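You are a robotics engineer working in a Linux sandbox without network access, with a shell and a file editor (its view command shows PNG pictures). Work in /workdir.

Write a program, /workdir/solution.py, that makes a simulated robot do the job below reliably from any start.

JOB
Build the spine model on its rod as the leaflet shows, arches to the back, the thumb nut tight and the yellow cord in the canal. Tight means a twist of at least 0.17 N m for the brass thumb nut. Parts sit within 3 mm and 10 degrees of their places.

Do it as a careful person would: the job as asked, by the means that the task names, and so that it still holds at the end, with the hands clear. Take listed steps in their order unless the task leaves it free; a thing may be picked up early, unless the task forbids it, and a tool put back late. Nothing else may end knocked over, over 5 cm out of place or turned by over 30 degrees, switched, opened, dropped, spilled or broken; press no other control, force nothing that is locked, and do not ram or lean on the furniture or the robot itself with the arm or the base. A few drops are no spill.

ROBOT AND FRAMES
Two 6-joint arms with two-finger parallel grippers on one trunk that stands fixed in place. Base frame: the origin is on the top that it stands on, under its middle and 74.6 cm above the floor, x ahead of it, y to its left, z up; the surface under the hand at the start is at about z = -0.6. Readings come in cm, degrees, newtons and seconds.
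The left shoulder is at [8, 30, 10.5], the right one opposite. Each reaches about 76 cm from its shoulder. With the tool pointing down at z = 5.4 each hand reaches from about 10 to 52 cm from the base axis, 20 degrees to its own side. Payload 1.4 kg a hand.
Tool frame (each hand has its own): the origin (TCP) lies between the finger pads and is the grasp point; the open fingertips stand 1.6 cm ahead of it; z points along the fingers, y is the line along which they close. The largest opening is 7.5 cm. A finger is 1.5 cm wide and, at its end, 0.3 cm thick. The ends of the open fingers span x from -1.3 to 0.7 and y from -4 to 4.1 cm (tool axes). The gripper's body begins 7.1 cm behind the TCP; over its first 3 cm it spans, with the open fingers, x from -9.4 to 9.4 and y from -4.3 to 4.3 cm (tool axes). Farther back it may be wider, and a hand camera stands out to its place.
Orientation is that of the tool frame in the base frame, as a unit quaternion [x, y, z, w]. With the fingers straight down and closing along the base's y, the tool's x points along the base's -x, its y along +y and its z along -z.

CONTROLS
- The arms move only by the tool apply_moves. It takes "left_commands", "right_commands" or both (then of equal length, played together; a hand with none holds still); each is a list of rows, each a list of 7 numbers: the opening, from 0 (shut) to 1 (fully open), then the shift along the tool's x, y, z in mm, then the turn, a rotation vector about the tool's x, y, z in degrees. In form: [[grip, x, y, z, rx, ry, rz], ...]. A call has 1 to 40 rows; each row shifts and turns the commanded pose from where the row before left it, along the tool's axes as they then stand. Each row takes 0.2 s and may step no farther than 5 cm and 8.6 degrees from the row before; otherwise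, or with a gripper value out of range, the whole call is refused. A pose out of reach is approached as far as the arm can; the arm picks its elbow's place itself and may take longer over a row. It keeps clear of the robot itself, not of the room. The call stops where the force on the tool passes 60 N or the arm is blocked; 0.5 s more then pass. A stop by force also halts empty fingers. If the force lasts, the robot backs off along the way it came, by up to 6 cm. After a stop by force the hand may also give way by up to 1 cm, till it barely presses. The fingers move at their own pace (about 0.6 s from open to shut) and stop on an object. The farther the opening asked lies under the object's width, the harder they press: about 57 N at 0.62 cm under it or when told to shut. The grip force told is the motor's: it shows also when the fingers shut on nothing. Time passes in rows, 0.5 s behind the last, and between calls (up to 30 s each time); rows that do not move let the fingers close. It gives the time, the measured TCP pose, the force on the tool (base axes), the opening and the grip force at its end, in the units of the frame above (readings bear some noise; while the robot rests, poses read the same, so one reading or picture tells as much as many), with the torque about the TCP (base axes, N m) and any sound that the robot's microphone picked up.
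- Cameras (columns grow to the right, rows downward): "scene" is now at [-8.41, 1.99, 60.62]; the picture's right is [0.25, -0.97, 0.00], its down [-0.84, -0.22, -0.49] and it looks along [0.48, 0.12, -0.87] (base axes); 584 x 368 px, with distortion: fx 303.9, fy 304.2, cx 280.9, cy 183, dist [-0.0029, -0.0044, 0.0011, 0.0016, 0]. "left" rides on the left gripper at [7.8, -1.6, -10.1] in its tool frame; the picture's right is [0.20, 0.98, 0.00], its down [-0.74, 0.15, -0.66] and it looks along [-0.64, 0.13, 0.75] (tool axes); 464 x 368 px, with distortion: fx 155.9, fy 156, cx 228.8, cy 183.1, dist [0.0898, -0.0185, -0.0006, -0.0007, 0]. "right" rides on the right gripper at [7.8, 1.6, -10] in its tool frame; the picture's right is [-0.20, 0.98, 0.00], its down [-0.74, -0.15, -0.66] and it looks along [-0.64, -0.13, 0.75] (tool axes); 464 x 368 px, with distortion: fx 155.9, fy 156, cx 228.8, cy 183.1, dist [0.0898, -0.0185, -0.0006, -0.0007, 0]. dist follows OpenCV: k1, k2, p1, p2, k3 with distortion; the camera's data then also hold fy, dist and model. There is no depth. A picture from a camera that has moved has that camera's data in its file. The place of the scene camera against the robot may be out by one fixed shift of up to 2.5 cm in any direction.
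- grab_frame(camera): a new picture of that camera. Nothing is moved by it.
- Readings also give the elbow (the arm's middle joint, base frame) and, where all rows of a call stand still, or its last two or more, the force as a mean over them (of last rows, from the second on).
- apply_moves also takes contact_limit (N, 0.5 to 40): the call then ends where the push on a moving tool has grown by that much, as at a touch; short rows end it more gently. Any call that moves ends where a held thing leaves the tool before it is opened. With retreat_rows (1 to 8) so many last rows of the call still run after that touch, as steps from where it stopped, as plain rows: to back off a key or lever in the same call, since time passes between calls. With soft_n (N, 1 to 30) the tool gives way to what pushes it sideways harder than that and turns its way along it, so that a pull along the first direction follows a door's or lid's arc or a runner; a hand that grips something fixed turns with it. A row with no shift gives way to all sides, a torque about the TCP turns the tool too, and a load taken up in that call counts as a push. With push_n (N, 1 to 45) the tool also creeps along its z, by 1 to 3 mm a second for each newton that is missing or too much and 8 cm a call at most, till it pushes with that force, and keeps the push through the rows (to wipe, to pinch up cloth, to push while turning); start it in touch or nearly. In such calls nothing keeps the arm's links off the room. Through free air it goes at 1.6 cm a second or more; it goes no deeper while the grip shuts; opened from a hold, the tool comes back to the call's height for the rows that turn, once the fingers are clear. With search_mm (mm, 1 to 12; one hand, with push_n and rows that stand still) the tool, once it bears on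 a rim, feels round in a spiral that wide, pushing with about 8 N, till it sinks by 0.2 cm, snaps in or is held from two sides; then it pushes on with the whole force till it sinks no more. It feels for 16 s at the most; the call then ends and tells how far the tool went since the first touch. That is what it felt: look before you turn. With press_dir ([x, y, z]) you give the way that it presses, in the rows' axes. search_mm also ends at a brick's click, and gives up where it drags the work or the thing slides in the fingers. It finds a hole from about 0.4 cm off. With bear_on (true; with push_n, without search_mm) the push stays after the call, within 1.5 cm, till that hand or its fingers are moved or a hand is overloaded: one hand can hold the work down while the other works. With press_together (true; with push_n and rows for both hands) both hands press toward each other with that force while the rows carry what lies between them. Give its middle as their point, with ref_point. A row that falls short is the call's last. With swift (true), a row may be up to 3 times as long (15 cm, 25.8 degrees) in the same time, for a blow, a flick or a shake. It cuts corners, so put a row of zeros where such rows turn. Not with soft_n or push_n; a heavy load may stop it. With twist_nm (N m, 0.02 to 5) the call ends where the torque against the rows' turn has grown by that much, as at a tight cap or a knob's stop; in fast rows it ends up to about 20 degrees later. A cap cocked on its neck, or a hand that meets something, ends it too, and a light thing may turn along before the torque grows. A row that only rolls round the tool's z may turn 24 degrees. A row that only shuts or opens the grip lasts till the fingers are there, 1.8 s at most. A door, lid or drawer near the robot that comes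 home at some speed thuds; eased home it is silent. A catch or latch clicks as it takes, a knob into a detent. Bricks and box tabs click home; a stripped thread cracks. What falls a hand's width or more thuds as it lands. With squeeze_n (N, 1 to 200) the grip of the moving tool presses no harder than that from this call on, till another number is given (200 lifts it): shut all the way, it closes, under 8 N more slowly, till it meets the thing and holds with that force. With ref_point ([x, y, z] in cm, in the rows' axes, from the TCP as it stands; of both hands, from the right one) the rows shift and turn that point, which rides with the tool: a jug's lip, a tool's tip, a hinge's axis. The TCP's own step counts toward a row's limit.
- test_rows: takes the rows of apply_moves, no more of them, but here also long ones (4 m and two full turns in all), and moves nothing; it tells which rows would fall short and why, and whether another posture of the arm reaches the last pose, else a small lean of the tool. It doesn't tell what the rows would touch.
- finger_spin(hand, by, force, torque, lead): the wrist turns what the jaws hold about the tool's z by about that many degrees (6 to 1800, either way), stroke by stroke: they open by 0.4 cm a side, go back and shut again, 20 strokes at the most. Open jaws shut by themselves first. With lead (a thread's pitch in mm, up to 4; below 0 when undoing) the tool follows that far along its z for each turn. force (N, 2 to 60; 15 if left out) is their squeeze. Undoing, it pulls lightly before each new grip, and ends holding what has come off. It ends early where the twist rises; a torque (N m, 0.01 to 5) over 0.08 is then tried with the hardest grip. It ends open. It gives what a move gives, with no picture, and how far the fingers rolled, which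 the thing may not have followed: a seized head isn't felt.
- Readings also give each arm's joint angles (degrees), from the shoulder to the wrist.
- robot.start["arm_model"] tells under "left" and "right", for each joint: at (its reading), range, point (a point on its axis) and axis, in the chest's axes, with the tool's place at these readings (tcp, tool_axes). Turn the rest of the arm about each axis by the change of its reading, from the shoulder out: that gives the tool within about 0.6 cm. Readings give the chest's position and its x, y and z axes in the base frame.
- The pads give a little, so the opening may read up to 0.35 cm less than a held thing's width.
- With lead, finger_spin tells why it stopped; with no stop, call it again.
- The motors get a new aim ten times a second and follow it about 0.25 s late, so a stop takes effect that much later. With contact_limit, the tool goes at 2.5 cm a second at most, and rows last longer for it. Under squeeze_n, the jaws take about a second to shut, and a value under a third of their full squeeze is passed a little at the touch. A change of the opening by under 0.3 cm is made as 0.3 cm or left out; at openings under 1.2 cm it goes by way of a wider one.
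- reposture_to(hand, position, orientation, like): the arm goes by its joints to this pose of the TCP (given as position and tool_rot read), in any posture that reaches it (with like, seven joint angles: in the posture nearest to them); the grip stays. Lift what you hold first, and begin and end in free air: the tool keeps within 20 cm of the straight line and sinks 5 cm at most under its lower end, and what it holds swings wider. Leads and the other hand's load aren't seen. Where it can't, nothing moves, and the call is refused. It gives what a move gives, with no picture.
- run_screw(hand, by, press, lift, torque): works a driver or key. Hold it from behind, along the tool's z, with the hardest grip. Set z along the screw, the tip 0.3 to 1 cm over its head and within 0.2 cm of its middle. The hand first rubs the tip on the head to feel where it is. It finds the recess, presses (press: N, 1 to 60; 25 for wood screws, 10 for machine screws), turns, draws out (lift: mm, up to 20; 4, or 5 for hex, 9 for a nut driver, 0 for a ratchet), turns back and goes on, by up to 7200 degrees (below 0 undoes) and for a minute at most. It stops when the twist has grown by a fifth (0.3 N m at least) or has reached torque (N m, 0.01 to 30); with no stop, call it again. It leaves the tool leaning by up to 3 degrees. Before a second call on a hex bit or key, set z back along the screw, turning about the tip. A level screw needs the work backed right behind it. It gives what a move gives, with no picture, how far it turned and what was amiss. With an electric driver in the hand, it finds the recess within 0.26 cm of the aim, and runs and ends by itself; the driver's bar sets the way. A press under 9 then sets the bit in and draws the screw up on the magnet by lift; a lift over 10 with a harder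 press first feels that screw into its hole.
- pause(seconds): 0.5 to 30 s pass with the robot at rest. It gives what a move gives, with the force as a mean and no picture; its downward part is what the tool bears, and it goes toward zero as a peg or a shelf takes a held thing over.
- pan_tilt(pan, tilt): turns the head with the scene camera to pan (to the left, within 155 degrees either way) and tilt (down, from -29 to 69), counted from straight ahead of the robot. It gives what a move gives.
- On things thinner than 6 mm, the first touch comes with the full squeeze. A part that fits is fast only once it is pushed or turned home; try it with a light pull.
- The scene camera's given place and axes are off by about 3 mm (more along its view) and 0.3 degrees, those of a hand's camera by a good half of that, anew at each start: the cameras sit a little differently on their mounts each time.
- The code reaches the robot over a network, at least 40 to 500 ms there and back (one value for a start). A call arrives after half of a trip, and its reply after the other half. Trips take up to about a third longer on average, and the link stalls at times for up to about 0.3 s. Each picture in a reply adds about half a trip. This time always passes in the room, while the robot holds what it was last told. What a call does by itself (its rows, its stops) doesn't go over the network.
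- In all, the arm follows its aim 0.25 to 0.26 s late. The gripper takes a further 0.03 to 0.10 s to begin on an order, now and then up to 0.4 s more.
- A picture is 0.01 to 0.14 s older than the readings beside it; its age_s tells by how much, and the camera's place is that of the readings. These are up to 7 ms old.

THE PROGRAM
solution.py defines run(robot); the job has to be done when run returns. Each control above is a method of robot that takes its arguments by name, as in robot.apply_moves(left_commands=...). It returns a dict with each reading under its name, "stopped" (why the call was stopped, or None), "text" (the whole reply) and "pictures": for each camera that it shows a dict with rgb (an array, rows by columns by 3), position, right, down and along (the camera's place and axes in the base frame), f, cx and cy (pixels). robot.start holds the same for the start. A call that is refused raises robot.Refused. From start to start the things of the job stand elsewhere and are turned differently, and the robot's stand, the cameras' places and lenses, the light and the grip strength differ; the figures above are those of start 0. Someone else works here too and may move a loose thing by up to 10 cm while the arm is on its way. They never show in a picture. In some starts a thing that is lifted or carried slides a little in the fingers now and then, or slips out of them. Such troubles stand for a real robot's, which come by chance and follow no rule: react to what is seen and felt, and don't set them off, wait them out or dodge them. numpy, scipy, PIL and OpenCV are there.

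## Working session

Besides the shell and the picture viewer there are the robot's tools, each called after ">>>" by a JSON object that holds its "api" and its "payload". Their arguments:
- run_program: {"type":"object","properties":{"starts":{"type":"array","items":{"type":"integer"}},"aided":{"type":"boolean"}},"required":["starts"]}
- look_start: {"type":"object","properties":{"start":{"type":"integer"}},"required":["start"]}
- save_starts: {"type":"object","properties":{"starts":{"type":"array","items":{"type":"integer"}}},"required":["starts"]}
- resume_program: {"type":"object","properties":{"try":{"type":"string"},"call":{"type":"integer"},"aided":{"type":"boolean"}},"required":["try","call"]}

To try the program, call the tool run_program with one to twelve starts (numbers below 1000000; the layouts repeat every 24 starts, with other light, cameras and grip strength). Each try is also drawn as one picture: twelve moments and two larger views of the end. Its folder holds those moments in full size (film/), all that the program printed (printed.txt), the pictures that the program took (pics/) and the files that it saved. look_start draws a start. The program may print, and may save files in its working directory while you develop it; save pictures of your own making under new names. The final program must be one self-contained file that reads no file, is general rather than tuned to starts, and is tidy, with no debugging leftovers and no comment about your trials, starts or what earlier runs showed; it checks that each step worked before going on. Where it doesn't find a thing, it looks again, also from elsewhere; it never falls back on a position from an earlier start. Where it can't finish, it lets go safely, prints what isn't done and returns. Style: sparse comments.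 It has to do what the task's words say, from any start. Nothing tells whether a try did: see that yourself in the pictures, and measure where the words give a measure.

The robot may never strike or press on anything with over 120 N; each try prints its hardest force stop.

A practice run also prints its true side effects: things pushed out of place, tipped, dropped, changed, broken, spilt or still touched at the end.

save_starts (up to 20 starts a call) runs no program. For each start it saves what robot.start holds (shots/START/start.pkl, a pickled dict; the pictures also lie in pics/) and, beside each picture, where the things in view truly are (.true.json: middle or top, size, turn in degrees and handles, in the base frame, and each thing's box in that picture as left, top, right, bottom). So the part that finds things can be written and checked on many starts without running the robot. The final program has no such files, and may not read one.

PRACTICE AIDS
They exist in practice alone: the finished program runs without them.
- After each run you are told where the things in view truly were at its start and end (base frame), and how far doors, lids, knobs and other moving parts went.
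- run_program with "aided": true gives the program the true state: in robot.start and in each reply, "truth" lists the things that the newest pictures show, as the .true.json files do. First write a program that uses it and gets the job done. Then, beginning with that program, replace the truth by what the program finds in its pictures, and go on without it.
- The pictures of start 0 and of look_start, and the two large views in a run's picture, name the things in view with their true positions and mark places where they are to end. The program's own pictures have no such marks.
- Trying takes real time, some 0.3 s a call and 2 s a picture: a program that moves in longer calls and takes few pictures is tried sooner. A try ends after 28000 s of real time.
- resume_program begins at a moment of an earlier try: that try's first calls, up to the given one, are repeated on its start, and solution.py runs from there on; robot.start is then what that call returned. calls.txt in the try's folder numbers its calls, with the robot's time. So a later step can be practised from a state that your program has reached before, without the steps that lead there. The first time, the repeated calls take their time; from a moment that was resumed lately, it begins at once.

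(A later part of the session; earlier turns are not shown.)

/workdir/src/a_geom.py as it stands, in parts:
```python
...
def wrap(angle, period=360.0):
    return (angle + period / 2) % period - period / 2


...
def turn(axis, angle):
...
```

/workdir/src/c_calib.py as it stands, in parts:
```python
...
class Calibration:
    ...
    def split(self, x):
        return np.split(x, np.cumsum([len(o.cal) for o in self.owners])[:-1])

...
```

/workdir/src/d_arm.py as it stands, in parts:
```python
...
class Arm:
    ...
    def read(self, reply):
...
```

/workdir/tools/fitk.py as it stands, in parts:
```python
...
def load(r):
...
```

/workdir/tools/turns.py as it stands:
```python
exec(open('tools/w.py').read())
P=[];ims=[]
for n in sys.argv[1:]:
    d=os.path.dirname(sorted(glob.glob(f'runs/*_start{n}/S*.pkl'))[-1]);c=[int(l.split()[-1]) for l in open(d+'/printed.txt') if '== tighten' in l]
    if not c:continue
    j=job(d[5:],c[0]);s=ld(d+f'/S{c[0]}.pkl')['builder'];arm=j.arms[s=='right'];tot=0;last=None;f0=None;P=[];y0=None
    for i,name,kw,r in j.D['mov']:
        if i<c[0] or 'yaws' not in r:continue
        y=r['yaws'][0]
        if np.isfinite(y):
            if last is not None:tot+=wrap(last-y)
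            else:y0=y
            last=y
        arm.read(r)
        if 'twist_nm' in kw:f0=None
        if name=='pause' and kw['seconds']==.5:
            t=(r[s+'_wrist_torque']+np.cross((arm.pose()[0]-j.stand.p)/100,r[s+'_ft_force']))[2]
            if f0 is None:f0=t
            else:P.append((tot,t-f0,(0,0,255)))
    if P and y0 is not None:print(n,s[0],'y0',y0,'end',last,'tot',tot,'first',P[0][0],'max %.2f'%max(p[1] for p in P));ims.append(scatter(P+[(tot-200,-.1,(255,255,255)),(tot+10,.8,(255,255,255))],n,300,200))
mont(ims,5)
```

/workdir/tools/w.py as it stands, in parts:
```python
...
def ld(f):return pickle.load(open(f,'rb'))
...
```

```bash
cd /workdir && python3 tools/nutlog.py 042_start111 043_start117 | cut -c1-260
```

```text
042_start111 
 0@23 000000000000 0011111111110 n0.0  
 0@26 000000000010 0011111111110 n0.0  
 213@32 000000000010 0011111111220 n0.0  
 213@33 000000001010 0011111111220 n0.0  
 213@36 00000000a000 0011111111220 n0.0  
 320@37 0000a000a000 0011111111220 n-0.1  
 320@41 0000a001a000 0011111112220 n-0.1  
 533@47 0000a001a000 0111111122220 n-0.1  
 533@51 0000a001a000 0011111122220 n-0.1  
 639@52 0a00a001a000 0111111122220 n-0.2  
 745@57 0a00a101a000 0111111122220 n-0.2  
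 958@71 0a00a1a1a000 0111111122220 n-0.2  
 1065@72 0a00a1a1a000 0111111122220 n-0.3  
 1278@82 00010101a000 0011111122220 n-0.3  
 1278@83 000101010000 0011111122220 n-0.3  
 1384@87 000101010000 0011111122220 n-0.4  
 1385@91 000100010000 0011111122220 n-0.4  
 1704@102 000100010000 0001111112220 n-0.4  
 1706@103 000100010000 0011111112220 n-0.4  
 1705@106 000100010000 0001111112220 n-0.4  
 1812@107 000100010010 0001111111220 n-0.5  
 1812@111 000100010000 0001111111220 n-0.5  
 1918@112 000100011010 0001111111110 n-0.5  
 2025@117 000000000010 0000111111110 n-0.5  
 2131@122 100000100b1a 0000000000000 n-0.6  
 2131@123 100000101b1a 0000000000000 n-0.6  
 2131@126 100000101b2a 0000000000000 n-0.6  
 2238@127 100ba0001b1a 0000000000000 n-0.6  
 2311@132 1c0ba000ab0b 0000000000000 n-0.6  
 2311@133 1c0ba0a0ab0b 0000000000000 n-0.6  
 2312@134 1c0ba000ab0b 0000000000000 n-0.6  [2312] 
 2312@140 0c0ba000ab0b 0000000000000 n-0.6  -5 
 2314@143 1c0ba000ab0b 0000000000000 n-0.6  5 
 2317@144 1c0ba0a0ab0b 0000000000000 n-0.6  16 
 2320@146 0c0ba0aaab0b 0000000000000 n-0.6  11 
 2323@148 1c0ba0aaab0b 0000000000000 n-0.6  
 2323@149 0c0ba0aabb0b 0000000000000 n-0.6  19 
 2327@150 1c0ba0aabb0b 0000000000000 n-0.6  13 
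 2330@152 1c0ba0abbb0b 0000000000000 n-0.6  
 2330@153 0c0ba0abbb0b 0000000000000 n-0.6  12 
 2333@154 1c0ba0abbb0b 0000000000000 n-0.6  18 
 2336@156 0c0ba0abbb0b 0000000000000 n-0.6  16 
 2339@158 0c0ba0acbb0b 0000000000000 n-0.6  11 10 11 10 11 13 15 11 9 [2365] -12 -5 8 5 3 3 
 2381@201 0c0baaacbb0b 0000000000000 n-0.6  13 2 3 
 2390@207 0c0babacbb0b 0000000000000 n-0.6  6 8 10 
 2399@213 0c0bacacbb0b 0000000000000 n-0.6  7 4 11 6 -1 12 
 2413@225 0c0babacbb0b 0000000000000 n-0.6  
 2413@229 0c0bacacbb0b 0000000000000 n-0.6  
 2416@232 0c0babacbb0b 0000000000000 n-0.6  [2416] 
 2416@237 0c0bacacbb0b 0000000000000 n-0.6  -12 14 19 57 [2421] 17 -10 -10 -1 
 2410@264 0c0babacbb0b 0000000000000 n-0.6  -8 -4 -7 -7 -6 
 2394@274 0c0baaacbb0b 0000000000000 n-0.6  -5 -8 -6 -6 
 2383@282 0c0ba0acbb0b 0000000000000 n-0.6  -6 -10 
 2376@286 0c0baaacbb0b 0000000000000 n-0.6  1 
 2373@288 0c0ba0acbb0b 0000000000000 n-0.6  -4 -3 
 2280@297 1a0ba0001b1b 0000000000000 n-0.6  
 2190@302 100a00000b1a 0000000000000 n-0.6  
 2100@307 100100101a2a 0000000000000 n-0.6  
 2009@312 100100100020 0000000011110 n-0.5  
 2010@320 100100000010 0000001111110 n-0.5  
 2117@321 100000100a2a 0000000000000 n-0.6  
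 2118@322 100000101a2a 0000000000000 n-0.6  
 2224@326 100ba0001b1a 0000000000000 n-0.6  
 2304@331 1c0ba000ab0b 0000000000000 n-0.6  
 2304@333 1c0ba0000b0b 0000000000000 n-0.6  [2304] 
 2304@339 1c0ba000ab0b 0000000000000 n-0.6  5 
 2306@341 1c0ba0000b0b 0000000000000 n-0.6  11 
 2309@343 1c0ba0a0ab0b 0000000000000 n-0.6  
 2309@344 1c0ba000ab0b 0000000000000 n-0.6  13 12 
 2315@347 1c0ba0a0ab0b 0000000000000 n-0.6  
 2315@348 1c0ba000ab0b 0000000000000 n-0.6  13 13 12 
 2324@353 1c0ba000bb0b 0000000000000 n-0.6  12 
 2328@355 1c0ba0aabb0b 0000000000000 n-0.6  12 
 2331@357 0c0ba0aabb0b 0000000000000 n-0.6  12 
 2334@359 0c0ba00bbb0b 0000000000000 n-0.6  12 
 2336@362 0c0ba00cbb0b 0000000000000 n-0.6  12 
 2339@363 0c0ba0acbb0b 0000000000000 n-0.6  11 17 16 18 13 13 [2357] -5 12 12 13 12 16 14 8 
 2381@404 0c0baaacbb0b 0000000000000 n-0.6  16 14 21 
 2391@410 0c0babacbb0b 0000000000000 n-0.6  22 23 
 2397@414 0c0bacacbb0b 0000000000000 n-0.6  20 19 12 12 12 [2413] -16 7 9 0 29 39 end 2421.0
043_start117 
 0@32 000000000000 0000000000000 n0.0  
 272@46 000000000000 0000000000000 n-0.1  
 361@51 000010000000 0000000000000 n-0.1  
 542@65 000000000000 0000000000000 n-0.1  
 632@66 000000000000 0000000000000 n-0.2  
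 811@76 000010000000 0000000000000 n-0.2  
 992@86 000010000000 0000000000000 n-0.3  
 991@90 000000000000 0000000000000 n-0.3  
 1082@91 000010000000 0000000000000 n-0.3  
 1351@106 131323233032 0000000000000 n-0.4  
 1443@115 131323133032 0000000000000 n-0.4  
 1532@120 131323233032 0000000000000 n-0.4  
 1622@122 131323133032 0000000000000 n-0.4  
 1712@126 131323133032 0000000000000 n-0.5  
 1712@130 131323233032 0000000000000 n-0.5  
 1802@135 131323133032 0000000000000 n-0.5  
 1982@145 131323233032 0000000000000 n-0.5  
 2072@146 131323133031 0000000000000 n-0.6  
 2134@153 131333133031 0000000000000 n-0.6  [2134] 2 13 
 2135@163 131323133031 0000000000000 n-0.6  17 25 19 20 28 25 29 28 30 34 35 
 2163@185 131313133031 0000000000000 n-0.6  34 37 
 2166@190 131323133031 0000000000000 n-0.6  [2166] 
 2166@198 131313133031 0000000000000 n-0.6  23 21 30 19 -3 -16 -22 
 2161@214 131323133031 0000000000000 n-0.6  -18 
 2158@215 131313133031 0000000000000 n-0.6  -18 
 2155@217 131323133031 0000000000000 n-0.6  -12 -14 -13 
 2145@223 131333133031 0000000000000 n-0.6  -18 -12 -8 -6 -6 -11 
 2038@240 131323133032 0000000000000 n-0.5  
 1982@273 131323233032 0000000000000 n-0.5  
 2072@274 131323133031 0000000000000 n-0.6  [2135] 
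 2133@286 131333133031 0000000000000 n-0.6  -5 11 
 2135@291 131323133031 0000000000000 n-0.6  9 20 17 26 26 26 28 25 26 33 
 2162@311 131313133031 0000000000000 n-0.6  29 33 
 2164@316 131323133031 0000000000000 n-0.6  end 2164.0
```

```bash
cd /workdir && cat tools/sag.py; python3 - <<'E'
import pickle
R=pickle.load(open('v/R.pkl','rb'));AB=pickle.load(open('v/AB.pkl','rb'))
print(type(R),len(R),type(AB),len(AB))
for X in (R,AB):
    k=list(X)[0] if isinstance(X,dict) else 0
    print(list(X) if isinstance(X,dict) else '');print(str(X[k])[:700])
E
```

```text
exec(open('tools/w.py').read())
FA='49 53 68 70 76 104 96 108 109 110 117 119'.split();FB='82 54 112 98 105 111 113 127 138 115'.split()
R={}
for n in FA+FB:
    d=[d for d in sorted(glob.glob(f'runs/*_start{n}')) if 'survey' in open(d+'/printed.txt').read()][-1]
    L=open(d+'/printed.txt').read().split('\n');D=ld(d+'/D.pkl');R[n]=dict(d=d,L=L,truth=D['truth'],t=[float(l.split()[0]) for l in L if ' == ' in l])
pickle.dump(R,open('v/R.pkl','wb'))
def zs(x):return [x['centre'][2],*x['foot_top_z']]
obs=[(n,(x['name'],i),z) for n,r in R.items() for x in {x['name']:x for t,T in r['truth'] if t<100 for x in T}.values() if 'foot_top_z' in x and 'cord m' not in x['name'] for i,z in enumerate(zs(x))]
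t={n:0 for n in R}
for _ in range(20):
    h={k:np.mean([z-t[n] for n,kk,z in obs if kk==k]) for k in {o[1] for o in obs}};o=h['spinal disc',1];h={k:v-o for k,v in h.items()}
    t={n:np.mean([z-h[k] for nn,k,z in obs if nn==n]) for n in R}
def state(n,a,b):
    S={round((x['centre'][2]-t[n]-5.9)/1.6):x for tt,T in R[n]['truth'] if a<=tt<=b for x in T if x['centre'][2]>4.5 and any(k in x['name'] for k in('disc','vertebra','collar'))}
    return np.array([np.mean(zs(S[k]))-t[n] if k in S else np.nan for k in range(0,13,2)])
nom=np.nanmean([state(n,R[n]['t'][-1],1e9) for n in FA],0);print(nom)
for n in R:
    t0=[float(l.split()[0]) for l in R[n]['L'] if '== tighten' in l][0]
    print(n,(100*(state(n,0,t0+1)-nom)).round().astype(int),(100*(state(n,R[n]['t'][-1],1e9)-nom)).round().astype(int))
<class 'dict'> 22 <class 'dict'> 22
['49', '53', '68', '70', '76', '104', '96', '108', '109', '110', '117', '119', '82', '54', '112', '98', '105', '111', '113', '127', '138', '115']
{'d': 'runs/027_start49', 'L': ['19 survey sta(38,-6)0.90 lea(60,26)0.97 hol(56,-42)0.72 gre(44,11)0.85 ora(15,0)0.83 yel(32,44)0.82 red(38,25)0.80 pur(23,14)0.76 blu(11,20)0.71 cor(50,-34)0.67 dis(26,-21)0.93 dis(14,-19)0.93 dis(52,-19)0.91 dis(54,-9)0.90 dis(56,-25)0.89 dis(46,-27)0.87 nut(37,-34)0.89 col(32,-39)0.90 missing []', '89 cal 0.11 493 60 0.04 -0.15', '111 cal 0.15 906 76 0.12 -0.16', '111 rod [38.74 -6.97  0.  ] [ 0.25 -0.36  0.  ]', '111 prepared right [38.74 -6.97  0.  ] 12.01 sta(39,-7)0.85 lea(60,24)0.95 hol(56,-43)0.80 gre(44,10)0.82 ora(15,-0)0.85 yel(32,43)0.87 red(38,23)0.82 pur(23,13)0.85 blu(12,19)0.80 cor(49,-35)0.80 dis(26,-21)0.90 dis(14,-20)0.91 dis(52,-19)0.90 di
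['49', '53', '68', '70', '76', '104', '96', '108', '109', '110', '117', '119', '82', '54', '112', '98', '105', '111', '113', '127', '138', '115']
({15: {'name': 'black collar', 'centre': [38.2, -6.9, 28.9], 'size': [2.2, 2.2, 0.9], 'yaw': 89.0, 'tilt': 1, 'foot_top_z': [28.4, 29.4]}, 0: {'name': 'spinal disc', 'centre': [38.3, -6.8, 5.0], 'size': [4.4, 3.1, 0.8], 'yaw': -78.0, 'tilt': 0, 'foot_top_z': [4.6, 5.4]}, 16: {'name': 'purple tipped vertebra', 'centre': [40.8, -6.1, 29.9], 'size': [5.6, 8.7, 2.2], 'yaw': -78.0, 'tilt': 1, 'foot_top_z': [28.7, 31.1]}, 1: {'name': 'red tipped vertebra', 'centre': [40.8, -6.2, 6.7], 'size': [8.6, 9.0, 2.6], 'yaw': -77.0, 'tilt': 0, 'foot_top_z': [5.4, 8.0]}, 2: {'name': 'spinal disc', 'centre': [38.3, -6.8, 8.3], 'size': [4.4, 3.1, 0.8], 'yaw': 101.0, 'tilt': 0, 'foot_top_z': [7.9, 8.7]}, 3: {'n
```

```bash
cd /workdir && python3 tools/turns.py 138 127 105 111 113 115 108 109 110 117 119 2>&1 | tail -12
```

```text
138 r y0 -26.0 end -175.0 tot 2309.0 first 2172.0 max 0.38
127 r y0 50.0 end -152.0 tot 2362.0 first 2253.0 max 0.42
105 l y0 -28.0 end 72.0 tot 2420.0 first 2316.0 max 0.74
111 r y0 143.0 end -118.0 tot 2421.0 first 2312.0 max 0.58
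113 l y0 172.0 end -78.0 tot 2410.0 first 2270.0 max 0.71
115 l y0 -140.0 end 16.0 tot 2364.0 first 2213.0 max 0.62
108 l y0 51.0 end 31.0 tot 2180.0 first 2135.0 max 0.58
109 l y0 -18.0 end -31.0 tot 2173.0 first 2131.0 max 0.39
110 r y0 137.0 end 117.0 tot 2180.0 first 2132.0 max 0.41
117 l y0 132.0 end 128.0 tot 2164.0 first 2132.0 max 0.37
119 l y0 102.0 end 71.0 tot 2191.0 first 2144.0 max 0.38
```

```bash
cd /workdir && cat > tools/lat.py <<'E'
exec(open('tools/w.py').read())
R=ld('v/R.pkl')
for n,r in R.items():
    t0=[float(l.split()[0]) for l in r['L'] if '== tighten' in l][0]
    tz=np.mean([x['foot_top_z'][0] for x in r['truth'][0][1] if 'foot_top_z' in x])
    def state(a,b):return {round((x['centre'][2]-tz-5.9)/1.6):x for t,T in r['truth'] if a<=t<=b for x in T if x['centre'][2]>4.5 and any(k in x['name'] for k in('disc','vertebra','collar'))}
    A,B=state(0,t0+1),state(r['t'][-1],1e9)
    st=[x for t,T in r['truth'] if t<t0+1 for x in T if x['name']=='spine stand'][-1];yaw=st['yaw']+90
    nut=[x for t,T in r['truth'] if t<t0+1 for x in T if 'nut' in x['name']][-1]
    f=lambda v:'cba0123456789'[int(np.clip(round(v),-3,9))+3]
    o=[(np.array(A[k]['centre'])-nut['centre'])@turn(2,yaw) for k in range(0,13,2) if k in A]
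    print('%4s'%n,'back',''.join(f(10*v[0]) for v in o),'side',''.join(f(10*v[1]) for v in o),'yaw',''.join(f(wrap(A[k]['yaw']-st['yaw'],180)) if k in A else '-' for k in range(12)),'flip',''.join('01'[int(abs(wrap(A[k]['yaw']-st['yaw']))>90)] if k in A else '-' for k in range(0,12,2)),'tilt',''.join(f(A[k]['tilt']) if k in A else '-' for k in range(13)),'col',A[12]['yaw'],B[12]['yaw'] if 12 in B else'', 'after yaw',''.join(f(wrap(B[k]['yaw']-st['yaw'],180)) if k in B else '-' for k in range(12)))
E
python3 tools/lat.py; python3 tools/sag.py
```

```text
  49 back 1100111 side 000aa0a yaw 01aaaaab00b0 flip 010011 tilt 0000000000000 col 88.0 83.0 after yaw cccccccccccc
  53 back 0aaaaa0 side 0111100 yaw 001001010000 flip 111011 tilt 0000000000000 col -20.0 -17.0 after yaw 001101120103
  68 back 0000000 side 0000000 yaw 000aa00002a3 flip 100001 tilt 0000000000000 col -92.0 -93.0 after yaw a00ab00002a3
  70 back 1110100 side ab0a0a0 yaw 101120112010 flip 110100 tilt 0000000000000 col 3.0 2.0 after yaw 0a001000100a
  76 back 1010000 side 0000000 yaw 00a0000a000a flip 110101 tilt 0000000000000 col 72.0 72.0 after yaw 00a0000a0110
 104 back 0a0000a side 0000110 yaw 10a00000a0a0 flip 010110 tilt 0000000000000 col -168.0 -169.0 after yaw 00a0a00aaaaa
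  96 back 1010111 side 000a000 yaw a0a100100000 flip 000000 tilt 0000000000000 col -112.0 -109.0 after yaw a0a100111112
 108 back 1000000 side 0000000 yaw 0000100a0a1a flip 110111 tilt 0000000000000 col -91.0 -88.0 after yaw 0a0011101142
 109 back 0a0aa00 side 0000000 yaw 00111a001010 flip 010100 tilt 0000000000000 col -149.0 -149.0 after yaw 00111a001010
 110 back 0a0a0a0 side 0010011 yaw 000100a00100 flip 001011 tilt 0000000000011 col -15.0 -14.0 after yaw 111211111211
 117 back 1000110 side 000000a yaw 1010010a0a00 flip 000010 tilt 0000000000000 col 158.0 159.0 after yaw -010010a0021
 119 back 00000a0 side 00a0a00 yaw 00a01baa0000 flip 111110 tilt 0000000000000 col -160.0 -157.0 after yaw -2-230222224
  82 back 0000001 side 0110110 yaw 0121c1000002 flip 110101 tilt 0000000000000 col 54.0 52.0 after yaw 0020c0aaabb0
  54 back 0000111 side 0a00000 yaw 000010000aa0 flip 010011 tilt 0001111111111 col 109.0 104.0 after yaw abababbccccc
 112 back 0000001 side a000000 yaw 100000001000 flip 110001 tilt 0001111111111 col -78.0 -79.0 after yaw 0aaaaaba0aaa
  98 back 0000001 side 0000000 yaw 010a10baa010 flip 000001 tilt 0001111111111 col -125.0 -129.0 after yaw 00ab0acbbbbc
 105 back 0100000 side 0000a00 yaw a0010a000a0a flip 100110 tilt 0001111111122 col -80.0 -84.0 after yaw -ab0bccccccc
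 111 back 1111110 side 0000000 yaw aa0011010102 flip 011011 tilt 0001111111122 col 85.0 76.0 after yaw abaaaababbca
 113 back 0001011 side aaaa0aa yaw 010a000c0a00 flip 000010 tilt 0011111111222 col -73.0 -77.0 after yaw 00bbbbbcbccc
 127 back 1000000 side 000a0aa yaw 00000010a002 flip 000001 tilt 0000000000011 col -63.0 -65.0 after yaw 000a0a0abab0
 138 back 00000aa side a00aa00 yaw 1a0a0b1a0001 flip 100011 tilt 0000000000000 col 149.0 148.0 after yaw 0bab0b0b00a0
 115 back 1000110 side a0a0000 yaw 0a0011000b0a flip 001101 tilt 0000000000000 col -166.0 -169.0 after yaw -bbbbabbbcbc
[ 6.    9.29 12.59 15.82 19.   22.15 25.19]
49 [ -9  -8  -8 -11  -9  -4  -5] [ 1 -8 -8 -1  1 -4 -1]
53 [ 0  1 -9 -2  0 -5 -5] [ 0  1  1 -2  0  5  5]
68 [ 1 -5 -8 -1 -9 -4 -5] [ 1  2  2 -1  1 -4 -1]
70 [ 1 -8 -8 -1 -9 -4 -5] [ 1  2  2 -1  1 -4 -1]
76 [ 0  1 -9 -2  0 -5 -5] [ 0  1  1 -2  0  5 -2]
104 [  0   1  -9  -1 -10  -5  -5] [ 0  1  1 -1  0 -2 -2]
96 [-2 -1 -1 -4 -2 -7 -4] [-2 -1 -1  6 -2  3  2]
108 [ 1 -8 -8 -1 -9 -4 -5] [ 1  2  2 -1  1 -4 -1]
109 [-2 -1 -1 -3 -2 -7 -4] [-2 -1 -1 -3 -2  3  3]
110 [ 0  1 -9 -1 -6 -5 -5] [ 0  1  1 -1  0  5 -2]
117 [  1  -8  -8 -11  -9  -4  -5] [-9223372036854775808                    2                    2                   -1                    1                   -4                   -1]
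119 [-2 -1 -1 -4 -2 -7 -4] [-9223372036854775808 -9223372036854775808                   -1                    6                   -2                    3                    2]
82 [ 0  1 -2 -2  0 -5 -5] [ 0  1 -9 -2  0 -5 -2]
54 [-2 -1 -1  0  2  0 -1] [ -2  -1 -11  -3  -2  -7  -7]
112 [-3 -2 -2 -1 -3 -1 -2] [-3 -2 -2 -4 -3 -8 -5]
98 [ 1  2 -2 -1  1 -1  2] [-2 -8 -8 -1 -9 -4 -5]
105 [0 1 1 2 3 5 5] [-9223372036854775808                    1                   -9                   -2                   -3                   -5                   -5]
111 [ 1  2 -2 -1  1  2  2] [  1  -8  -8 -11  -9  -4  -5]
113 [-6 -5 -5 -1  1 -1  2] [ -9  -8  -8 -11  -9  -4 -11]
127 [-2 -1 -1 -3 -2 -7 -1] [-2 -1 -1 -3 -2 -7 -4]
138 [ 1 -8 -8 -1 -9 -4 -5] [-6 -8 -8 -1  1 -4 -5]
115 [ 1 -8 -8 -1 -6 -4 -5] [-9223372036854775808                   -8                   -8                  -11                   -9                   -4                   -5]/workdir/tools/sag.py:20: RuntimeWarning: invalid value encountered in cast
  print(n,(100*(state(n,0,t0+1)-nom)).round().astype(int),(100*(state(n,R[n]['t'][-1],1e9)-nom)).round().astype(int))
```

```bash
cd /workdir && cat > tools/yawlog.py <<'E'
exec(open('tools/w.py').read())
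f=lambda v:'ihgfedcba0123456789'[int(np.clip(round(v),-9,9))+9]
for n in sys.argv[1:]:
    d=sorted(glob.glob(f'runs/*{n}'))[-1];D=ld(d+'/D.pkl');tot=0;last=None;sig=None;S0=None;print(n)
    for i,name,kw,r in D['mov']:
        S=sorted(r['stack'],key=lambda t:t['centre'][2]);y=r['yaws'][0]
        if not S or 'nut' not in S[-1]['name'] or S[-1]['centre'][2]>28:continue
        if np.isfinite(y):tot+=wrap(last-y) if last is not None else 0;last=y
        if S0 is None:S0=S;print([t['name'][:3] for t in S])
        if len(S)!=len(S0):continue
        g=' '.join([''.join(f(wrap(a['yaw']-b['yaw'])) for a,b in zip(S[:-1],S0))]+[''.join(f(10*(a['centre'][k]-b['centre'][k])) for a,b in zip(S[:-1],S0)) for k in range(3)])
        if g!=sig:print('%5d@%3d'%(tot,i),g);sig=g
E
python3 tools/yawlog.py 043_start117; python3 tools/yawlog.py 042_start111 | awk 'NR<3||NR%3==0' | head -30
```

```text
043_start117
['spi', 'red', 'spi', 'ora', 'spi', 'yel', 'spi', 'gre', 'spi', 'blu', 'spi', 'pur', 'bla', 'bra']
    0@ 14 0000000000000 0000000000000 0000000000000 0000000000000
    1@ 26 0000000000000 0aa0000000a00 0000000000000 00000a0000000
042_start111
['red', 'spi', 'ora', 'spi', 'yel', 'spi', 'gre', 'spi', 'blu', 'spi', 'pur', 'bla', 'bra']
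    0@ 14 000000000000 000000000000 000000000000 000000000000
  109@ 31 00000000a00a 000000000001 000000000000 000000000000
  642@ 52 00010000a0aa 00a000000001 000000000000 00000000a000
 1707@102 00010000a0aa 00a000000001 000000000000 000000000000
 2028@117 00000000a0ab 00a000000aa0 000000000000 000000000000
 2134@126 0000000aaabc 00a000000aa0 000000000000 000000000a10
 2314@132 0000aaaabbcd 000000000aa0 000000a000a0 0a0a0000aa0a
 2330@151 00a0aaabcbcd 000000000aa0 000000a000a0 0a0a0000aa0a
 2345@160 00aaaabbcbdd 000000000aa0 000000a000a0 0a0a000aaa0a
 2376@195 00aaaabbccde 000000000aa0 000000a0a0a0 0a0a000aaa0a
 2399@212 00aaabbbccde 000000000aa0 000000a0a0a0 0a0a0a0aaa0a
 2419@230 ccccdddefefg abbbaaababba bababacabac0 0a0a0a0aaa0a
 2420@241 ccccdddefefg abbbaaababba bababacabac0 0a0a0a0aaa0a
 2422@258 ccccddddeefg abbbaaababbb bababacabac0 0a0a0a0aaa0a
 2406@268 ccccddddeefg abbbabababbb bababacabac0 0a0a0a0aaa0a
 2400@272 cccccdddeefg abbbaaababba bababababac0 0a0a0a0aaa0a
 2391@279 cbccccddeeff abbbaaababbb bababacabac0 0a0a000aaa0a
 2379@286 cbccccddedff abbbabababbb bababababac0 0a0a000aaa0a
 2376@289 cbcccccdedef abbbaaababba bababababac0 0a0a000aaa0a
 2373@296 cbcccccdedef abbbaaababbb bababababac0 0a0a000aaa0a
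 2193@302 bbbbccccddef bbbbaaaaabbb bababacabaca 000a00000a00
 2012@313 bbbbbbbbcbcd bbbbbbaaabba babaaabababa 000000000010
 2121@322 bbbbbbbcccde bbbbbbababbb babaaabaaab0 000000000a10
 2307@331 ccccccddeefg bbbbabababbb bababacabac0 0a0a0000aa0a
 2309@341 ccccccddeefg bbbbabababbb bababacabac0 0a0a00000a0a
 2322@349 ccccddddeefg bbbbabababbb bababacabac0 0a0a0000aa0a
 2366@392 ccccddddfegh bbbbabababbb bababacabac0 0a0a000aaa0a
 2381@402 ccccdddeffgh bbbbabababbb bababacacac0 0a0a000aaa0a
```

```bash
cd /workdir && sed -i "s/key=lambda t:t\['centre'\]\[2\]);y=/key=lambda t:t['centre'][2])[-13:];y=/" tools/yawlog.py && python3 tools/yawlog.py 043_start117 | head -50
```

```text
043_start117
['red', 'spi', 'ora', 'spi', 'yel', 'spi', 'gre', 'spi', 'blu', 'spi', 'pur', 'bla', 'bra']
    0@ 14 000000000000 000000000000 000000000000 000000000000
    1@ 26 000000000000 aa0000000a00 000000000000 0000a0000000
   94@ 36 000000000000 aa00000a0a0a 000000000000 0000a0000000
   94@ 40 000000000000 aa00000a0a0a 000000000001 0000a0000000
  272@ 50 000000001100 aa00000a0a0a 100000000001 0000a0000000
  362@ 51 000000001100 aa00000a0a0a 000000000001 000000000000
  362@ 55 000000001110 aa00000a0a0a 100000000001 000000000000
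  543@ 65 000000001110 aa00000a0a0a 100000000001 0000a0000000
  633@ 70 000000001110 aa00000a0a00 100000000011 0000a0000000
  723@ 75 000000001110 aa00000a0a00 100000001011 0000a0000000
  812@ 76 000000001110 aa00000a0a00 100000001011 000000000000
  903@ 85 000000001111 aa00a00a0a00 100000001011 000000000000
  992@ 90 000100011221 aa00a00a0a00 100000001011 0000a0000000
 1083@ 91 000100011221 aa00a00a0a00 100000001011 000000000000
 1263@105 000110011221 aa00a00a0a00 100000001011 000000000000
 1352@106 000110011221 aa00a00a0a00 100000001011 010101011011
 1623@125 000111011221 aa00a00a0a00 100000001011 010101011011
 1713@130 000111011221 aa0aa00a0a00 100000001011 010101011011
 2073@146 000111011221 aa0aa00a0a0a 100000001011 010101011011
 2135@151 000111011221 aa0aa0aa0a0a 100000001011 010101011011
 2144@169 000111011221 aa0aa0aa0a00 100000001011 010101011011
 2144@170 000111011221 aa0aa0aa0a0a 100000001011 010101011011
 2147@172 000111011221 aa0aa0aa0a00 100000001011 010101011011
 2150@173 000111011221 aa0aa00a0a00 100000001011 010101011011
 2164@185 000110011221 aa0aa00a0a00 100000001011 010101011011
 2167@199 000110011221 aa0aa0aa0a00 100000001011 010101011011
 2165@211 000110011221 aa0aa0aa0a0a 100000001011 010101011011
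 2143@226 000111011221 aa0aa0aa0a0a 100000001011 010101011011
 2039@240 000111011221 aa0aa00a0a00 100000001011 010101011011
 2040@244 000111011221 aa0aa0aa0a00 100000001011 010101011011
 1858@254 000110011221 aa0aa0aa0a00 100000001011 010101011011
 1983@273 000111011221 aa0aa0aa0a00 100000001011 010101011011
 2073@274 000111011221 aa0aa0aa0a0a 100000001011 010101011011
 2152@303 000111011221 aa0aa0aa0a00 100000001011 010101011011
 2165@315 000110011221 aa0aa0aa0a00 100000001011 010101011011
```

```bash
cd /workdir && cat > tools/first.py <<'E'
exec(open('tools/w.py').read())
import re
R=ld('v/R.pkl')
for n,r in R.items():
    t0=[float(l.split()[0]) for l in r['L'] if '== tighten' in l][0]
    y=lambda a,k:[x['yaw'] for t,T in r['truth'] if t<a for x in T if k in x['name']][-1]
    tot=(y(t0+1,'nut')-y(1e9,'nut')-y(t0+1,'spine stand')+y(1e9,'spine stand')+60)%360-60+2160
    S=[]
    for l in r['L']:
        if '  seat' in l:v=[float(x) for x in re.findall(r'-?\d+\.?\d*',l)];S.append(v[3]-v[4])
    i=[k for k,l in enumerate(r['L']) if '== mount' in l]
    print('%4s'%n,tot,' '.join('%3d'%(100*s) for s in S[:13]),'|',sum('probe' in l for l in r['L'][i[0]:i[1]]),sum(' put' in l for l in r['L'][i[0]:i[1]]),[l[-60:] for l in r['L'][i[0]:i[1]] if 'seat' in l][0].split('seat')[-1])
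E
python3 tools/first.py
```

```text
  49 2190.0  24  25  16  16   8  24  12  -5 -12  -5   9 -14   2 | 0 3  [-0.03  0.09  5.84] 5.6 [-1.6, -3.2, 1.5]
  53 2167.0  20   3   9  -3  18  -7  14  14   4   3   1   5   3 | 1 1  [ 0.16 -0.03  5.81] 5.6 [-2.2, 0.6, 2.1]
  68 2165.0   5  -5   6 -10   8  18  11   3  10 -16  -1  10  -8 | 1 1  [0.05 0.02 5.65] 5.6 [-3.8, -1.0, 4.8]
  70 2166.0  14  -4   9   7  10   8   8  -8   4 -12  -1   5  -2 | 1 0  [-0.01  0.04  5.74] 5.6 [-2.6, -0.1, 5.9]
  76 2184.0  -8  -9  14  -3  24  -3  21  -1  16   3   9 -16   1 | 1 1  [-0.03  0.03  5.51] 5.6 [-1.8, 0.9, 3.4]
 104 2181.0   7  -1  16   2  13   1  13  19   1   5  -5  -3  -1 | 1 0  [0.01 0.13 5.67] 5.6 [-3.1, 0.7, 3.3]
  96 2189.0  13  12  25   7   9  25  12  -5   8  -3  -5  -4   0 | 1 0  [0.18 0.12 5.73] 5.6 [-0.4, -0.5, 1.2]
 108 2180.0  16   8  12  16  18   8  16  12  12   3  16 -10   2 | 1 0  [ 0.1  -0.08  5.77] 5.6 [-1.2, 0.7, 1.5]
 109 2173.0   8  -8  10  -1   9 -23  13   8   1   3  -1  -3  -3 | 1 1  [0.06 0.04 5.68] 5.6 [-2.4, 1.0, 5.1]
 110 2181.0  12   3   1  19   7  -6   8  -3   3   0  -3  -5   1 | 1 1  [0.03 0.01 5.72] 5.6 [0.1, -0.1, 1.6]
 117 2167.0  13   4   4  -2  11   0  16   1   7  10   2   7  -6 | 1 1  [ 0.04 -0.07  5.73] 5.6 [0.6, -0.2, 0.6]
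 119 2192.0   7   7   9   8  16 -12   9  -1   0 -12   0  -5   1 | 1 1  [0.02 0.06 5.67] 5.6 [0.6, -0.8, 2.4]Traceback (most recent call last):
  File "/workdir/tools/first.py", line 12, in <module>
    print('%4s'%n,tot,' '.join('%3d'%(100*s) for s in S[:13]),'|',sum('probe' in l for l in r['L'][i[0]:i[1]]),sum(' put' in l for l in r['L'][i[0]:i[1]]),[l[-60:] for l in r['L'][i[0]:i[1]] if 'seat' in l][0].split('seat')[-1])
                                                                                                                                                           ~~~~~~~~~~~~~~~~~~~~~~~~~~~~~~~~~~~~~~~~~~~~~~~~~~~^^^
IndexError: list index out of range
```

```bash
cd /workdir && sed -i "s/\[l\[-60:\] for l in r\['L'\]\[i\[0\]:i\[1\]\] if 'seat' in l\]/[l[-60:] for l in r['L'] if 'seat' in l]/" tools/first.py && python3 tools/first.py | tail -10
```

```text
  82 2357.0   5   0   7  10  13   0   8  -3   1  -7  -3  -3   0 | 0 0  [-0.15  0.05  5.65] 5.6 [-6.5, 1.3, 7.0]
  54 2428.0  18  11  13   3  19 -16   2  12  14  -7   9  -9   9 | 1 2  [0.21 0.02 5.78] 5.6 [-1.6, 0.0, 3.3]
 112 2377.0  19   8  16  -7  16   6  18   1  11   3   9  17   8 | 0 0  [ 0.19 -0.17  5.79] 5.6 [-1.1, -0.3, 3.5]
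  98 2377.0  23   8  17  14   7  15  38   5  13   1   7   0   5 | 1 0  [-0.03  0.14  5.83] 5.6 [-0.1, -1.5, 5.0]
 105 2419.0   6  33   9   0  13   4  13  -3  12   8   8   6   9 | 1 1  [-0.01  0.01  5.66] 5.6 [-0.5, 0.1, 2.7]
 111 2422.0  28  25   5  19  -3  12  11   1   0   3  -1   5   6 | 1 0  [0.62 0.06 5.88] 5.6 [-0.4, -0.4, 1.2]
 113 2409.0  29  31  23  56  29   7  22  12  30  -5   9  -8  21 | 1 1  [ 0.05 -0.06  5.89] 5.6 [-2.3, 1.2, 4.9]
 127 2362.0  20  15   6  18  25  23  13   0  11   5   7  -2  -1 | 1 1  [0.16 0.   5.8 ] 5.6 [-1.4, 0.2, 2.7]
 138 2309.0  20   0   9 -11   5  -2   5  -7   3  -3 -12  -9  -8 | 0 1  [ 0.04 -0.1   5.8 ] 5.6 [-5.3, 0.1, 7.7]
 115 2364.0  13  12   5   8   9 -15  10  -7  11 -16   1  -5  -1 | 1 1  [ 0.01 -0.06  5.73] 5.6 [-2.5, 0.5, 3.9]
```

```bash
cd /workdir && cat runs/04[0-3]*/printed.txt | grep '!!' | sed -E 's/^[0-9]+ +!! [0-9]+ //; s/[0-9.]+/N/g' | sort | uniq -c | sort -rn | head -20; head -c 600 runs/042_start111/calls.txt; tail -c 400 runs/042_start111/calls.txt; ls runs/042_start111/film runs/042_start111/pics | head -30; tail -c 300 runs/042_start111/printed.txt | tr -s ' '
```

```text
     19 stopped in row N (left hand): the torque grew by the amount asked; the commanded pose is now the measured one ['stopped in row N (left hand): the torque grew by the amount asked; the commanded pose is now the measured one']
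     17 stopped in row N (right hand): the torque grew by the amount asked; the commanded pose is now the measured one ['stopped in row N (right hand): the torque grew by the amount asked; the commanded pose is now the measured one']
      2 stopped in row N (left hand): the held thing left the tool; the commanded pose is now the measured one ['stopped in row N (left hand): the held thing left the tool; the commanded pose is now the measured one']
      1 stopped in row N (right hand): the held thing left the tool; the commanded pose is now the measured one ['stopped in row N (right hand): the held thing left the tool; the commanded pose is now the measured one']
      1 None ["left hand out of reach, approached as far as the arm can: row N (row N: the arm would meet the robot's body; short by N cm and N degrees)"]
1 0.8 s reposture_to
2 5.5 s apply_moves
3 6.3 s reposture_to
4 12.4 s apply_moves
5 14.1 s pan_tilt
6 14.2 s grab_frame
7 16.4 s pan_tilt
8 16.5 s grab_frame
9 18.2 s pan_tilt
10 18.4 s grab_frame
11 51.3 s apply_moves
12 51.4 s grab_frame
13 53.6 s apply_moves
14 53.7 s grab_frame
15 57.5 s apply_moves
16 57.6 s grab_frame
17 61.4 s apply_moves
18 61.5 s grab_frame
19 64.0 s apply_moves
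20 64.2 s grab_frame
21 67.3 s apply_moves
22 67.4 s grab_frame
23 70.0 s apply_moves
24 70.1 s grab_frame
25 74.1 s apply_moves
26 77.2 s apply_moves
27 77.3 s grab_frame
28 79.6 s apply_moves
29 79.8 s grab8 s pause
847 1378.8 s apply_moves
848 1379.9 s apply_moves
849 1381.0 s pause
850 1381.9 s apply_moves
851 1383.0 s pause
852 1383.9 s apply_moves
853 1385.0 s pause
854 1385.9 s apply_moves
855 1387.0 s pause
856 1387.8 s apply_moves
857 1389.0 s pause
858 1389.8 s apply_moves
859 1391.0 s pause
860 1392.0 s apply_moves
861 1393.1 s apply_moves
862 1394.0 s reposture_to
863 1395.2 s apply_moves
runs/042_start111/film:
00_0s.png
01_64s.png
02_109s.png
03_193s.png
04_272s.png
05_377s.png
06_471s.png
07_649s.png
08_829s.png
09_1027s.png
10_1199s.png
11_1395s.png

runs/042_start111/pics:
454_right.json
454_right.png
457_scene.json
457_scene.png
460_right.json
460_right.png
467_scene.json
467_scene.png
474_right.json
474_right.png
476_scene.json
476_scene.png
 
```

```bash
cd /workdir && cat > tools/sag2.py <<'E'
exec(open('tools/w.py').read())
R=ld('v/R.pkl')
def zs(x):return np.array([x['foot_top_z'][0],x['centre'][2],x['foot_top_z'][1]])
def state(n,a,b):
    tz=[x['foot_top_z'][0] for t,T in R[n]['truth'] for x in T if x['name']=='spine stand'][0]
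    S={round((x['centre'][2]-tz-5.9)/1.6):x for tt,T in R[n]['truth'] if a<=tt<=b for x in T if x['centre'][2]>4.5 and any(k in x['name'] for k in('disc','vertebra','collar'))}
    return np.array([zs(S[k])-tz if k in S else [np.nan]*3 for k in range(13)])
f=lambda M:' '.join(''.join('?' if np.isnan(v) else 'ba.12'[int(np.clip(round(10*v),-2,2))+2] for v in r) for r in M)
ref=state('108',R['108']['t'][-1],1e9);print(ref.T)
for G in('108 68 70 117 49 138 115 98 111 113','96 109 119 127 54 112','53 76 104 110 82 105'):
  for w in(0,1):
    for n in G.split():
        t0=[float(l.split()[0]) for l in R[n]['L'] if '== tighten' in l][0]
        print('%4s'%n,'BA'[w],f((state(n,R[n]['t'][-1],1e9) if w else state(n,0,t0+1))-ref))
    print()
E
python3 tools/sag2.py
```

```text
[[ 5.6  6.4  8.9  9.7 12.2 13.  15.4 16.2 18.6 19.4 21.7 22.5 24.7]
 [ 6.   7.6  9.3 10.9 12.6 14.2 15.8 17.4 19.  20.6 22.1 23.7 25.2]
 [ 6.4  8.9  9.7 12.2 13.  15.5 16.2 18.7 19.4 21.8 22.5 24.8 25.6]]
 108 B ... ... aaa a.. aaa a.a ... a.a aaa aaa ... aaa .a.
  68 B ... a.. aa. a.. aaa a.a ... a.a aaa aaa ... aaa .a.
  70 B ... ... aaa a.. aaa a.a ... a.a aaa aaa ... aaa .a.
 117 B ... a.. aaa a.. aaa a.a aaa a.a aaa aaa ... aaa .a.
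  49 B aaa a.. aaa a.. aaa aaa aaa aaa aaa aaa ... aaa .a.
 138 B ... a.. aaa a.. aaa a.a ... a.a aaa aaa ... aaa .a.
 115 B ... a.. aaa a.. aaa a.a ... a.a aa. aaa ... aaa .a.
  98 B ... a.. ... a.. a.. a.. ... a.. ... aa. ..1 aa. ..1
 111 B ... a.. ... a.. a.. a.. ... a.. ... a.. .11 aa1 ..1
 113 B aa. a.. aa. b.. aa. ba. ... b.. ... ba. ..1 ba1 ..1

 108 A ... ... ... ... ... ... ... ... ... ... ... ... ...
  68 A ... ... ... ... ... ... ... ... ... ... ... ... ...
  70 A ... ... ... ... ... ... ... ... ... ... ... ... ...
 117 A ??? ... ... ... ... a.. ... ..a ... ... ... ... ...
  49 A ... a.. aaa a.. aaa a.a ... ..a ... ... ... .a. ...
 138 A aa. a.. aaa a.. aaa a.a ... ..a ... ... ... .a. .a.
 115 A ??? a.. aaa a.. aaa aaa aaa a.a aaa aaa ... .aa .a.
  98 A a.. a.. aaa a.. aaa a.a ... a.a aaa aaa ... .aa .a.
 111 A ... a.. aaa a.. aaa a.a aaa a.a aaa aaa ... .aa .a.
 113 A aaa a.. aaa a.. aaa aaa aaa aaa aaa aaa ... aaa aaa

  96 B ... .11 ... .1. ... ... ... ..a ... ... ... .a. ...
 109 B ... .1. ... a.. ... a.. ... ..a ... a.. ... .a. ...
 119 B ... .11 ... .1. ... a.. ... ..a ... ... ... .a. ...
 127 B ... .1. ... ... ... a.. ... ... ... a.. ... aa. ..1
  54 B ... .11 ... a.1 ... a.. ..1 a.. ..1 a.. .11 aa1 ..1
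 112 B ... .11 ... .11 ... a.. ..1 ... ... a.. .11 .a. ..1

  96 A ... .11 ... .11 ... .1. 111 11. ... ... 111 1.. 1.1
 109 A ... .11 ... .11 ... ... ... .1. ... ... 111 1.. 1.1
 119 A ??? .11 ??? .11 ... .1. 111 11. ... ... 111 1.. 1.1
 127 A ... .1. ... ... ... a.a ... ..a ... ... ... .a. ...
  54 A ... .1. ... ... aaa a.a ... ..a ... ... ... .aa .a.
 112 A ... .11 ... ... ... ... ... ... ... ... ... ... ...

  53 B ... ... ... a.. aaa a.a ... a.a ... aaa ... .a. .a.
  76 B ... ... ... a.. aaa a.a ... ..a ... aaa ... .a. .a.
 104 B ... ... ... a.. aaa a.a ... a.a aaa aaa ... .aa .a.
 110 B ... ... ... a.. aaa a.a ... a.a aa. aaa ... aa. .a.
  82 B ... ... ... a.. a.. a.. ... ..a ... aa. ... aa. .a.
 105 B ... ... ... a.1 ... a.. ..1 a.. ..1 a.1 111 aa1 1.1

  53 A ... .1. ... .1. ... ... ... .1. ... ... 111 1.. 1.1
  76 A ... .1. ... .1. ... ... ... ... ... ... 111 1.. ...
 104 A ... .1. ... ... ... ... ... ... ... ... ..1 ... ...
 110 A ... .1. ... ... ... ... ... ... ... ... 111 ... ...
  82 A ... ... ... a.. aaa a.a ... ..a ... ... ... .a. ...
 105 A ??? ... ... a.. aaa a.a ... ..a a.. aaa ... .aa .a.
```

```bash
cd /workdir && python3 - <<'E'
import pickle,numpy as np
R=pickle.load(open('v/R.pkl','rb'))
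for G in('108 68 70 117 49 138 115 98 111 113','96 109 119 127 54 112','53 76 104 110 82 105'):
  for n in G.split():
    r=R[n];t0=[float(l.split()[0]) for l in r['L'] if '== tighten' in l][0]
    g=lambda a,k:[x for t,T in r['truth'] if t<a for x in T if k in x['name']][-1]
    s=g(1e9,'spine stand');tz=s['foot_top_z'][0]
    z=lambda x:np.round(np.array([x['foot_top_z'][0],x['centre'][2],x['foot_top_z'][1]])-tz,1)
    print(n,z(g(t0,'spine stand')),z(s),z(g(t0+1,'nut')),z(g(1e9,'nut')),g(t0+1,'nut')['tilt'],g(1e9,'nut')['tilt'],tz)
  print()
E
```

```text
108 [ 0.  13.6 27.3] [ 0.  13.6 27.3] [26.2 26.9 27.6] [25.6 26.3 27. ] 0 0 -0.6
68 [ 0.  13.6 27.3] [ 0.  13.6 27.3] [26.2 26.9 27.6] [25.6 26.3 27. ] 0 0 -0.9
70 [ 0.  13.6 27.3] [ 0.  13.6 27.3] [26.2 26.9 27.6] [25.6 26.3 27. ] 0 0 -0.2
117 [ 0.  13.6 27.3] [ 0.  13.6 27.3] [26.2 26.9 27.6] [25.6 26.3 27. ] 0 0 -0.4
49 [ 0.  13.6 27.3] [ 0.  13.6 27.3] [26.2 26.9 27.6] [25.6 26.3 27. ] 0 0 -0.9
138 [ 0.  13.6 27.3] [ 0.  13.6 27.3] [26.2 26.9 27.6] [25.6 26.3 27. ] 0 0 -0.1
115 [ 0.  13.6 27.3] [ 0.  13.6 27.3] [26.2 26.9 27.6] [25.6 26.3 27. ] 0 0 -0.1
98 [ 0.  13.6 27.3] [ 0.  13.6 27.3] [26.2 26.9 27.6] [25.6 26.3 27. ] 0 0 -0.8
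111 [ 0.  13.6 27.3] [ 0.  13.6 27.3] [26.2 26.9 27.6] [25.6 26.3 27. ] 0 0 -0.8
113 [ 0.  13.6 27.3] [ 0.  13.6 27.3] [26.2 26.9 27.6] [25.5 26.2 26.9] 0 0 -0.4

96 [ 0.  13.7 27.3] [ 0.  13.7 27.3] [26.3 27.  27.7] [25.7 26.4 27.1] 0 0 -0.6
109 [ 0.  13.7 27.3] [ 0.  13.7 27.3] [26.3 27.  27.7] [25.7 26.4 27.1] 0 0 -0.1
119 [ 0.  13.7 27.3] [ 0.  13.7 27.3] [26.3 27.  27.7] [25.7 26.4 27.1] 0 0 -0.5
127 [ 0.  13.7 27.3] [ 0.  13.7 27.3] [26.3 27.  27.7] [25.6 26.3 27. ] 0 0 -0.9
54 [ 0.  13.7 27.3] [ 0.  13.7 27.3] [26.3 27.  27.7] [25.6 26.3 27. ] 0 0 -0.5
112 [ 0.  13.7 27.3] [ 0.  13.7 27.3] [26.3 27.  27.7] [25.6 26.3 27. ] 0 0 -0.9

53 [ 0.  13.6 27.3] [ 0.  13.6 27.3] [26.2 26.9 27.6] [25.6 26.3 27. ] 0 0 -0.5
76 [ 0.  13.6 27.3] [ 0.  13.6 27.3] [26.2 26.9 27.6] [25.6 26.3 27. ] 0 0 -0.1
104 [ 0.  13.6 27.3] [ 0.  13.6 27.3] [26.2 26.9 27.6] [25.6 26.3 27. ] 0 0 -0.7
110 [ 0.  13.6 27.3] [ 0.  13.6 27.3] [26.2 26.9 27.6] [25.6 26.3 27. ] 0 0 -0.7
82 [ 0.  13.6 27.3] [ 0.  13.6 27.3] [26.2 26.9 27.6] [25.6 26.3 27. ] 0 0 -0.2
105 [ 0.  13.6 27.3] [ 0.  13.6 27.3] [26.2 26.9 27.6] [25.6 26.3 27. ] 0 0 -0.9
```

```bash
cd /workdir && python3 - <<'E'
import pickle,numpy as np
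R=pickle.load(open('v/R.pkl','rb'))
for n,r in R.items():
    t0=[float(l.split()[0]) for l in r['L'] if '== tighten' in l][0]
    g=lambda a,k:[x for t,T in r['truth'] if t<a for x in T if k in x['name']][-1]
    s=g(t0+1,'spine stand');c=g(t0+1,'collar');y=c['yaw']-s['yaw'];a=np.radians(s['yaw']+90);M=np.array([[np.cos(a),-np.sin(a)],[np.sin(a),np.cos(a)]])
    o=[]
    for T in(t0+1,1e9):
      nut=np.array(g(T,'nut')['centre'][:2])
      o.append(np.array([(np.array(g(T,k)['centre'][:2])-nut)@M for k in('red','orange','yellow tip','green','blue','purple','collar')])-np.array([[2.7,0]]*6+[[0,0]]))
    print('%4s'%n,'%4d'%(y%360),*['%2d'%(y%m) for m in(90,60,45,30)],'|',*['%3d'%(100*v) for v in o[0][:,0]],'|',*['%3d'%(100*v) for v in o[1][:,0]],'|',*['%3d'%(100*v) for v in o[0][:,1]],g(50,'collar')['tilt'],g(50,'nut')['tilt'])
E
```

```text
  49  166 76 46 31 16 |  -3   2  14  14  14  16   7 |  -7   0   0   0   2  12  -9 |   4 -17  -9  -9  -9   0 -11 0 0
  53   77 77 17 32 17 |  -9  -8   1   0   1  11   0 |   0   1   0  10  10  19   8 |  11   1   3  13   3   4   0 0 0
  68  348 78 48 33 18 |  -7   2   4   2  16  16   0 |  -7   2   4   2   6  16   0 |  -5  -7   2  -7  10  10   0 0 0
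  70  108 18 48 18 18 |  11   1   8  11   8  18   0 |   0   0   6   8   6   8  -2 |  -7  -9   2  -7   2   4   0 0 0
  76  162 72 42 27 12 |   0   0   9   9   9   9   0 |   0   0   9   9   9   9   0 |   0   0   0   0   0   0   0 0 0
 104  294 24 54 24 24 |  -5   4   6   4  16  16  -9 | -15  -5   6  -5   6   6 -11 |   5   7  -2   7   0   0  -2 0 0
  96  350 80 50 35 20 |  -3   6   6   6  16  16   9 |  -3  -3   6   6   6  14   0 |  -4  -2  -2  -2   0   0   2 0 0
 108  355 85 55 40 25 |   0   0  10  10  19  19   0 |   0   1   1   1  11  12  -9 |  -8   1   0  -9 -10 -10   0 0 0
 109  310 40 10 40 10 |  -5   2   2   4   4   2   0 |   4   2   2   4   2  12   0 |  -8   2   2  -7  -7   2   0 0 0
 110   68 68  8 23  8 |  -8  -8   2   1  12  12   1 |  -8   2   2   2  12  12  -9 |  -1  -1   6  -3   5   5   9 0 0
 117  248 68  8 23  8 |   0   0   9   9   9   9   0 |   0   0   0   9   9   9 -10 |   0   0   0 -10 -10   0 -10 0 0
 119  297 27 57 27 27 |  -7   2   4  12   2  11   0 |  -9   0   1  10   0   9  -1 |  -8  -6 -16  -5  -6   4   0 0 0
  82  153 63 33 18  3 |   2   1   2  12  12  11   9 |  -6   1   2  12  14  12  -1 |   2  12   2   4   4  14   1 0 0
  54  205 25 25 25 25 |   2   1   2  11  12  21   9 |  -7   2   3   3  13  13  -9 | -11  -1 -11   0 -10   0   1 0 0
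 112   15 15 15 15 15 |  -9   0   0  10  10  10   9 |  -9   0   0   0   0  10 -10 |  -6  -5  -5  -5  -5  -5   0 0 0
  98  322 52 22  7 22 |  -9   0  10  10  10  20   9 |   0   0  10  10  10   9  -9 |  -3  -4   5  -4   5  -5   0 0 0
 105   22 22 22 22 22 |  -5   4   6   6  16  18   0 |  -3  -3   8  10  10  10  -2 |   5   7  -2  -2   0 -10   0 0 0
 111  166 76 46 31 16 |   2   2  12  14  12  24   0 |   2  12  12  12  11  12  -1 |  -2  -2  -4   5  -4   4   0 0 0
 113   23 23 23 23 23 |   1   2   1  12  11  22  10 |   1   2   2  13  12  12  -9 |  -1 -11  -1 -10   0  -9  -8 0 0
 127   21 21 21 21 21 |   1   0   1  10  10  12  -1 |   1   0   0  10  10  12   0 |   1  -8   1  -9  -9  10  -9 0 0Traceback (most recent call last):
  File "<stdin>", line 11, in <module>
  File "<stdin>", line 5, in <lambda>
IndexError: list index out of range
```

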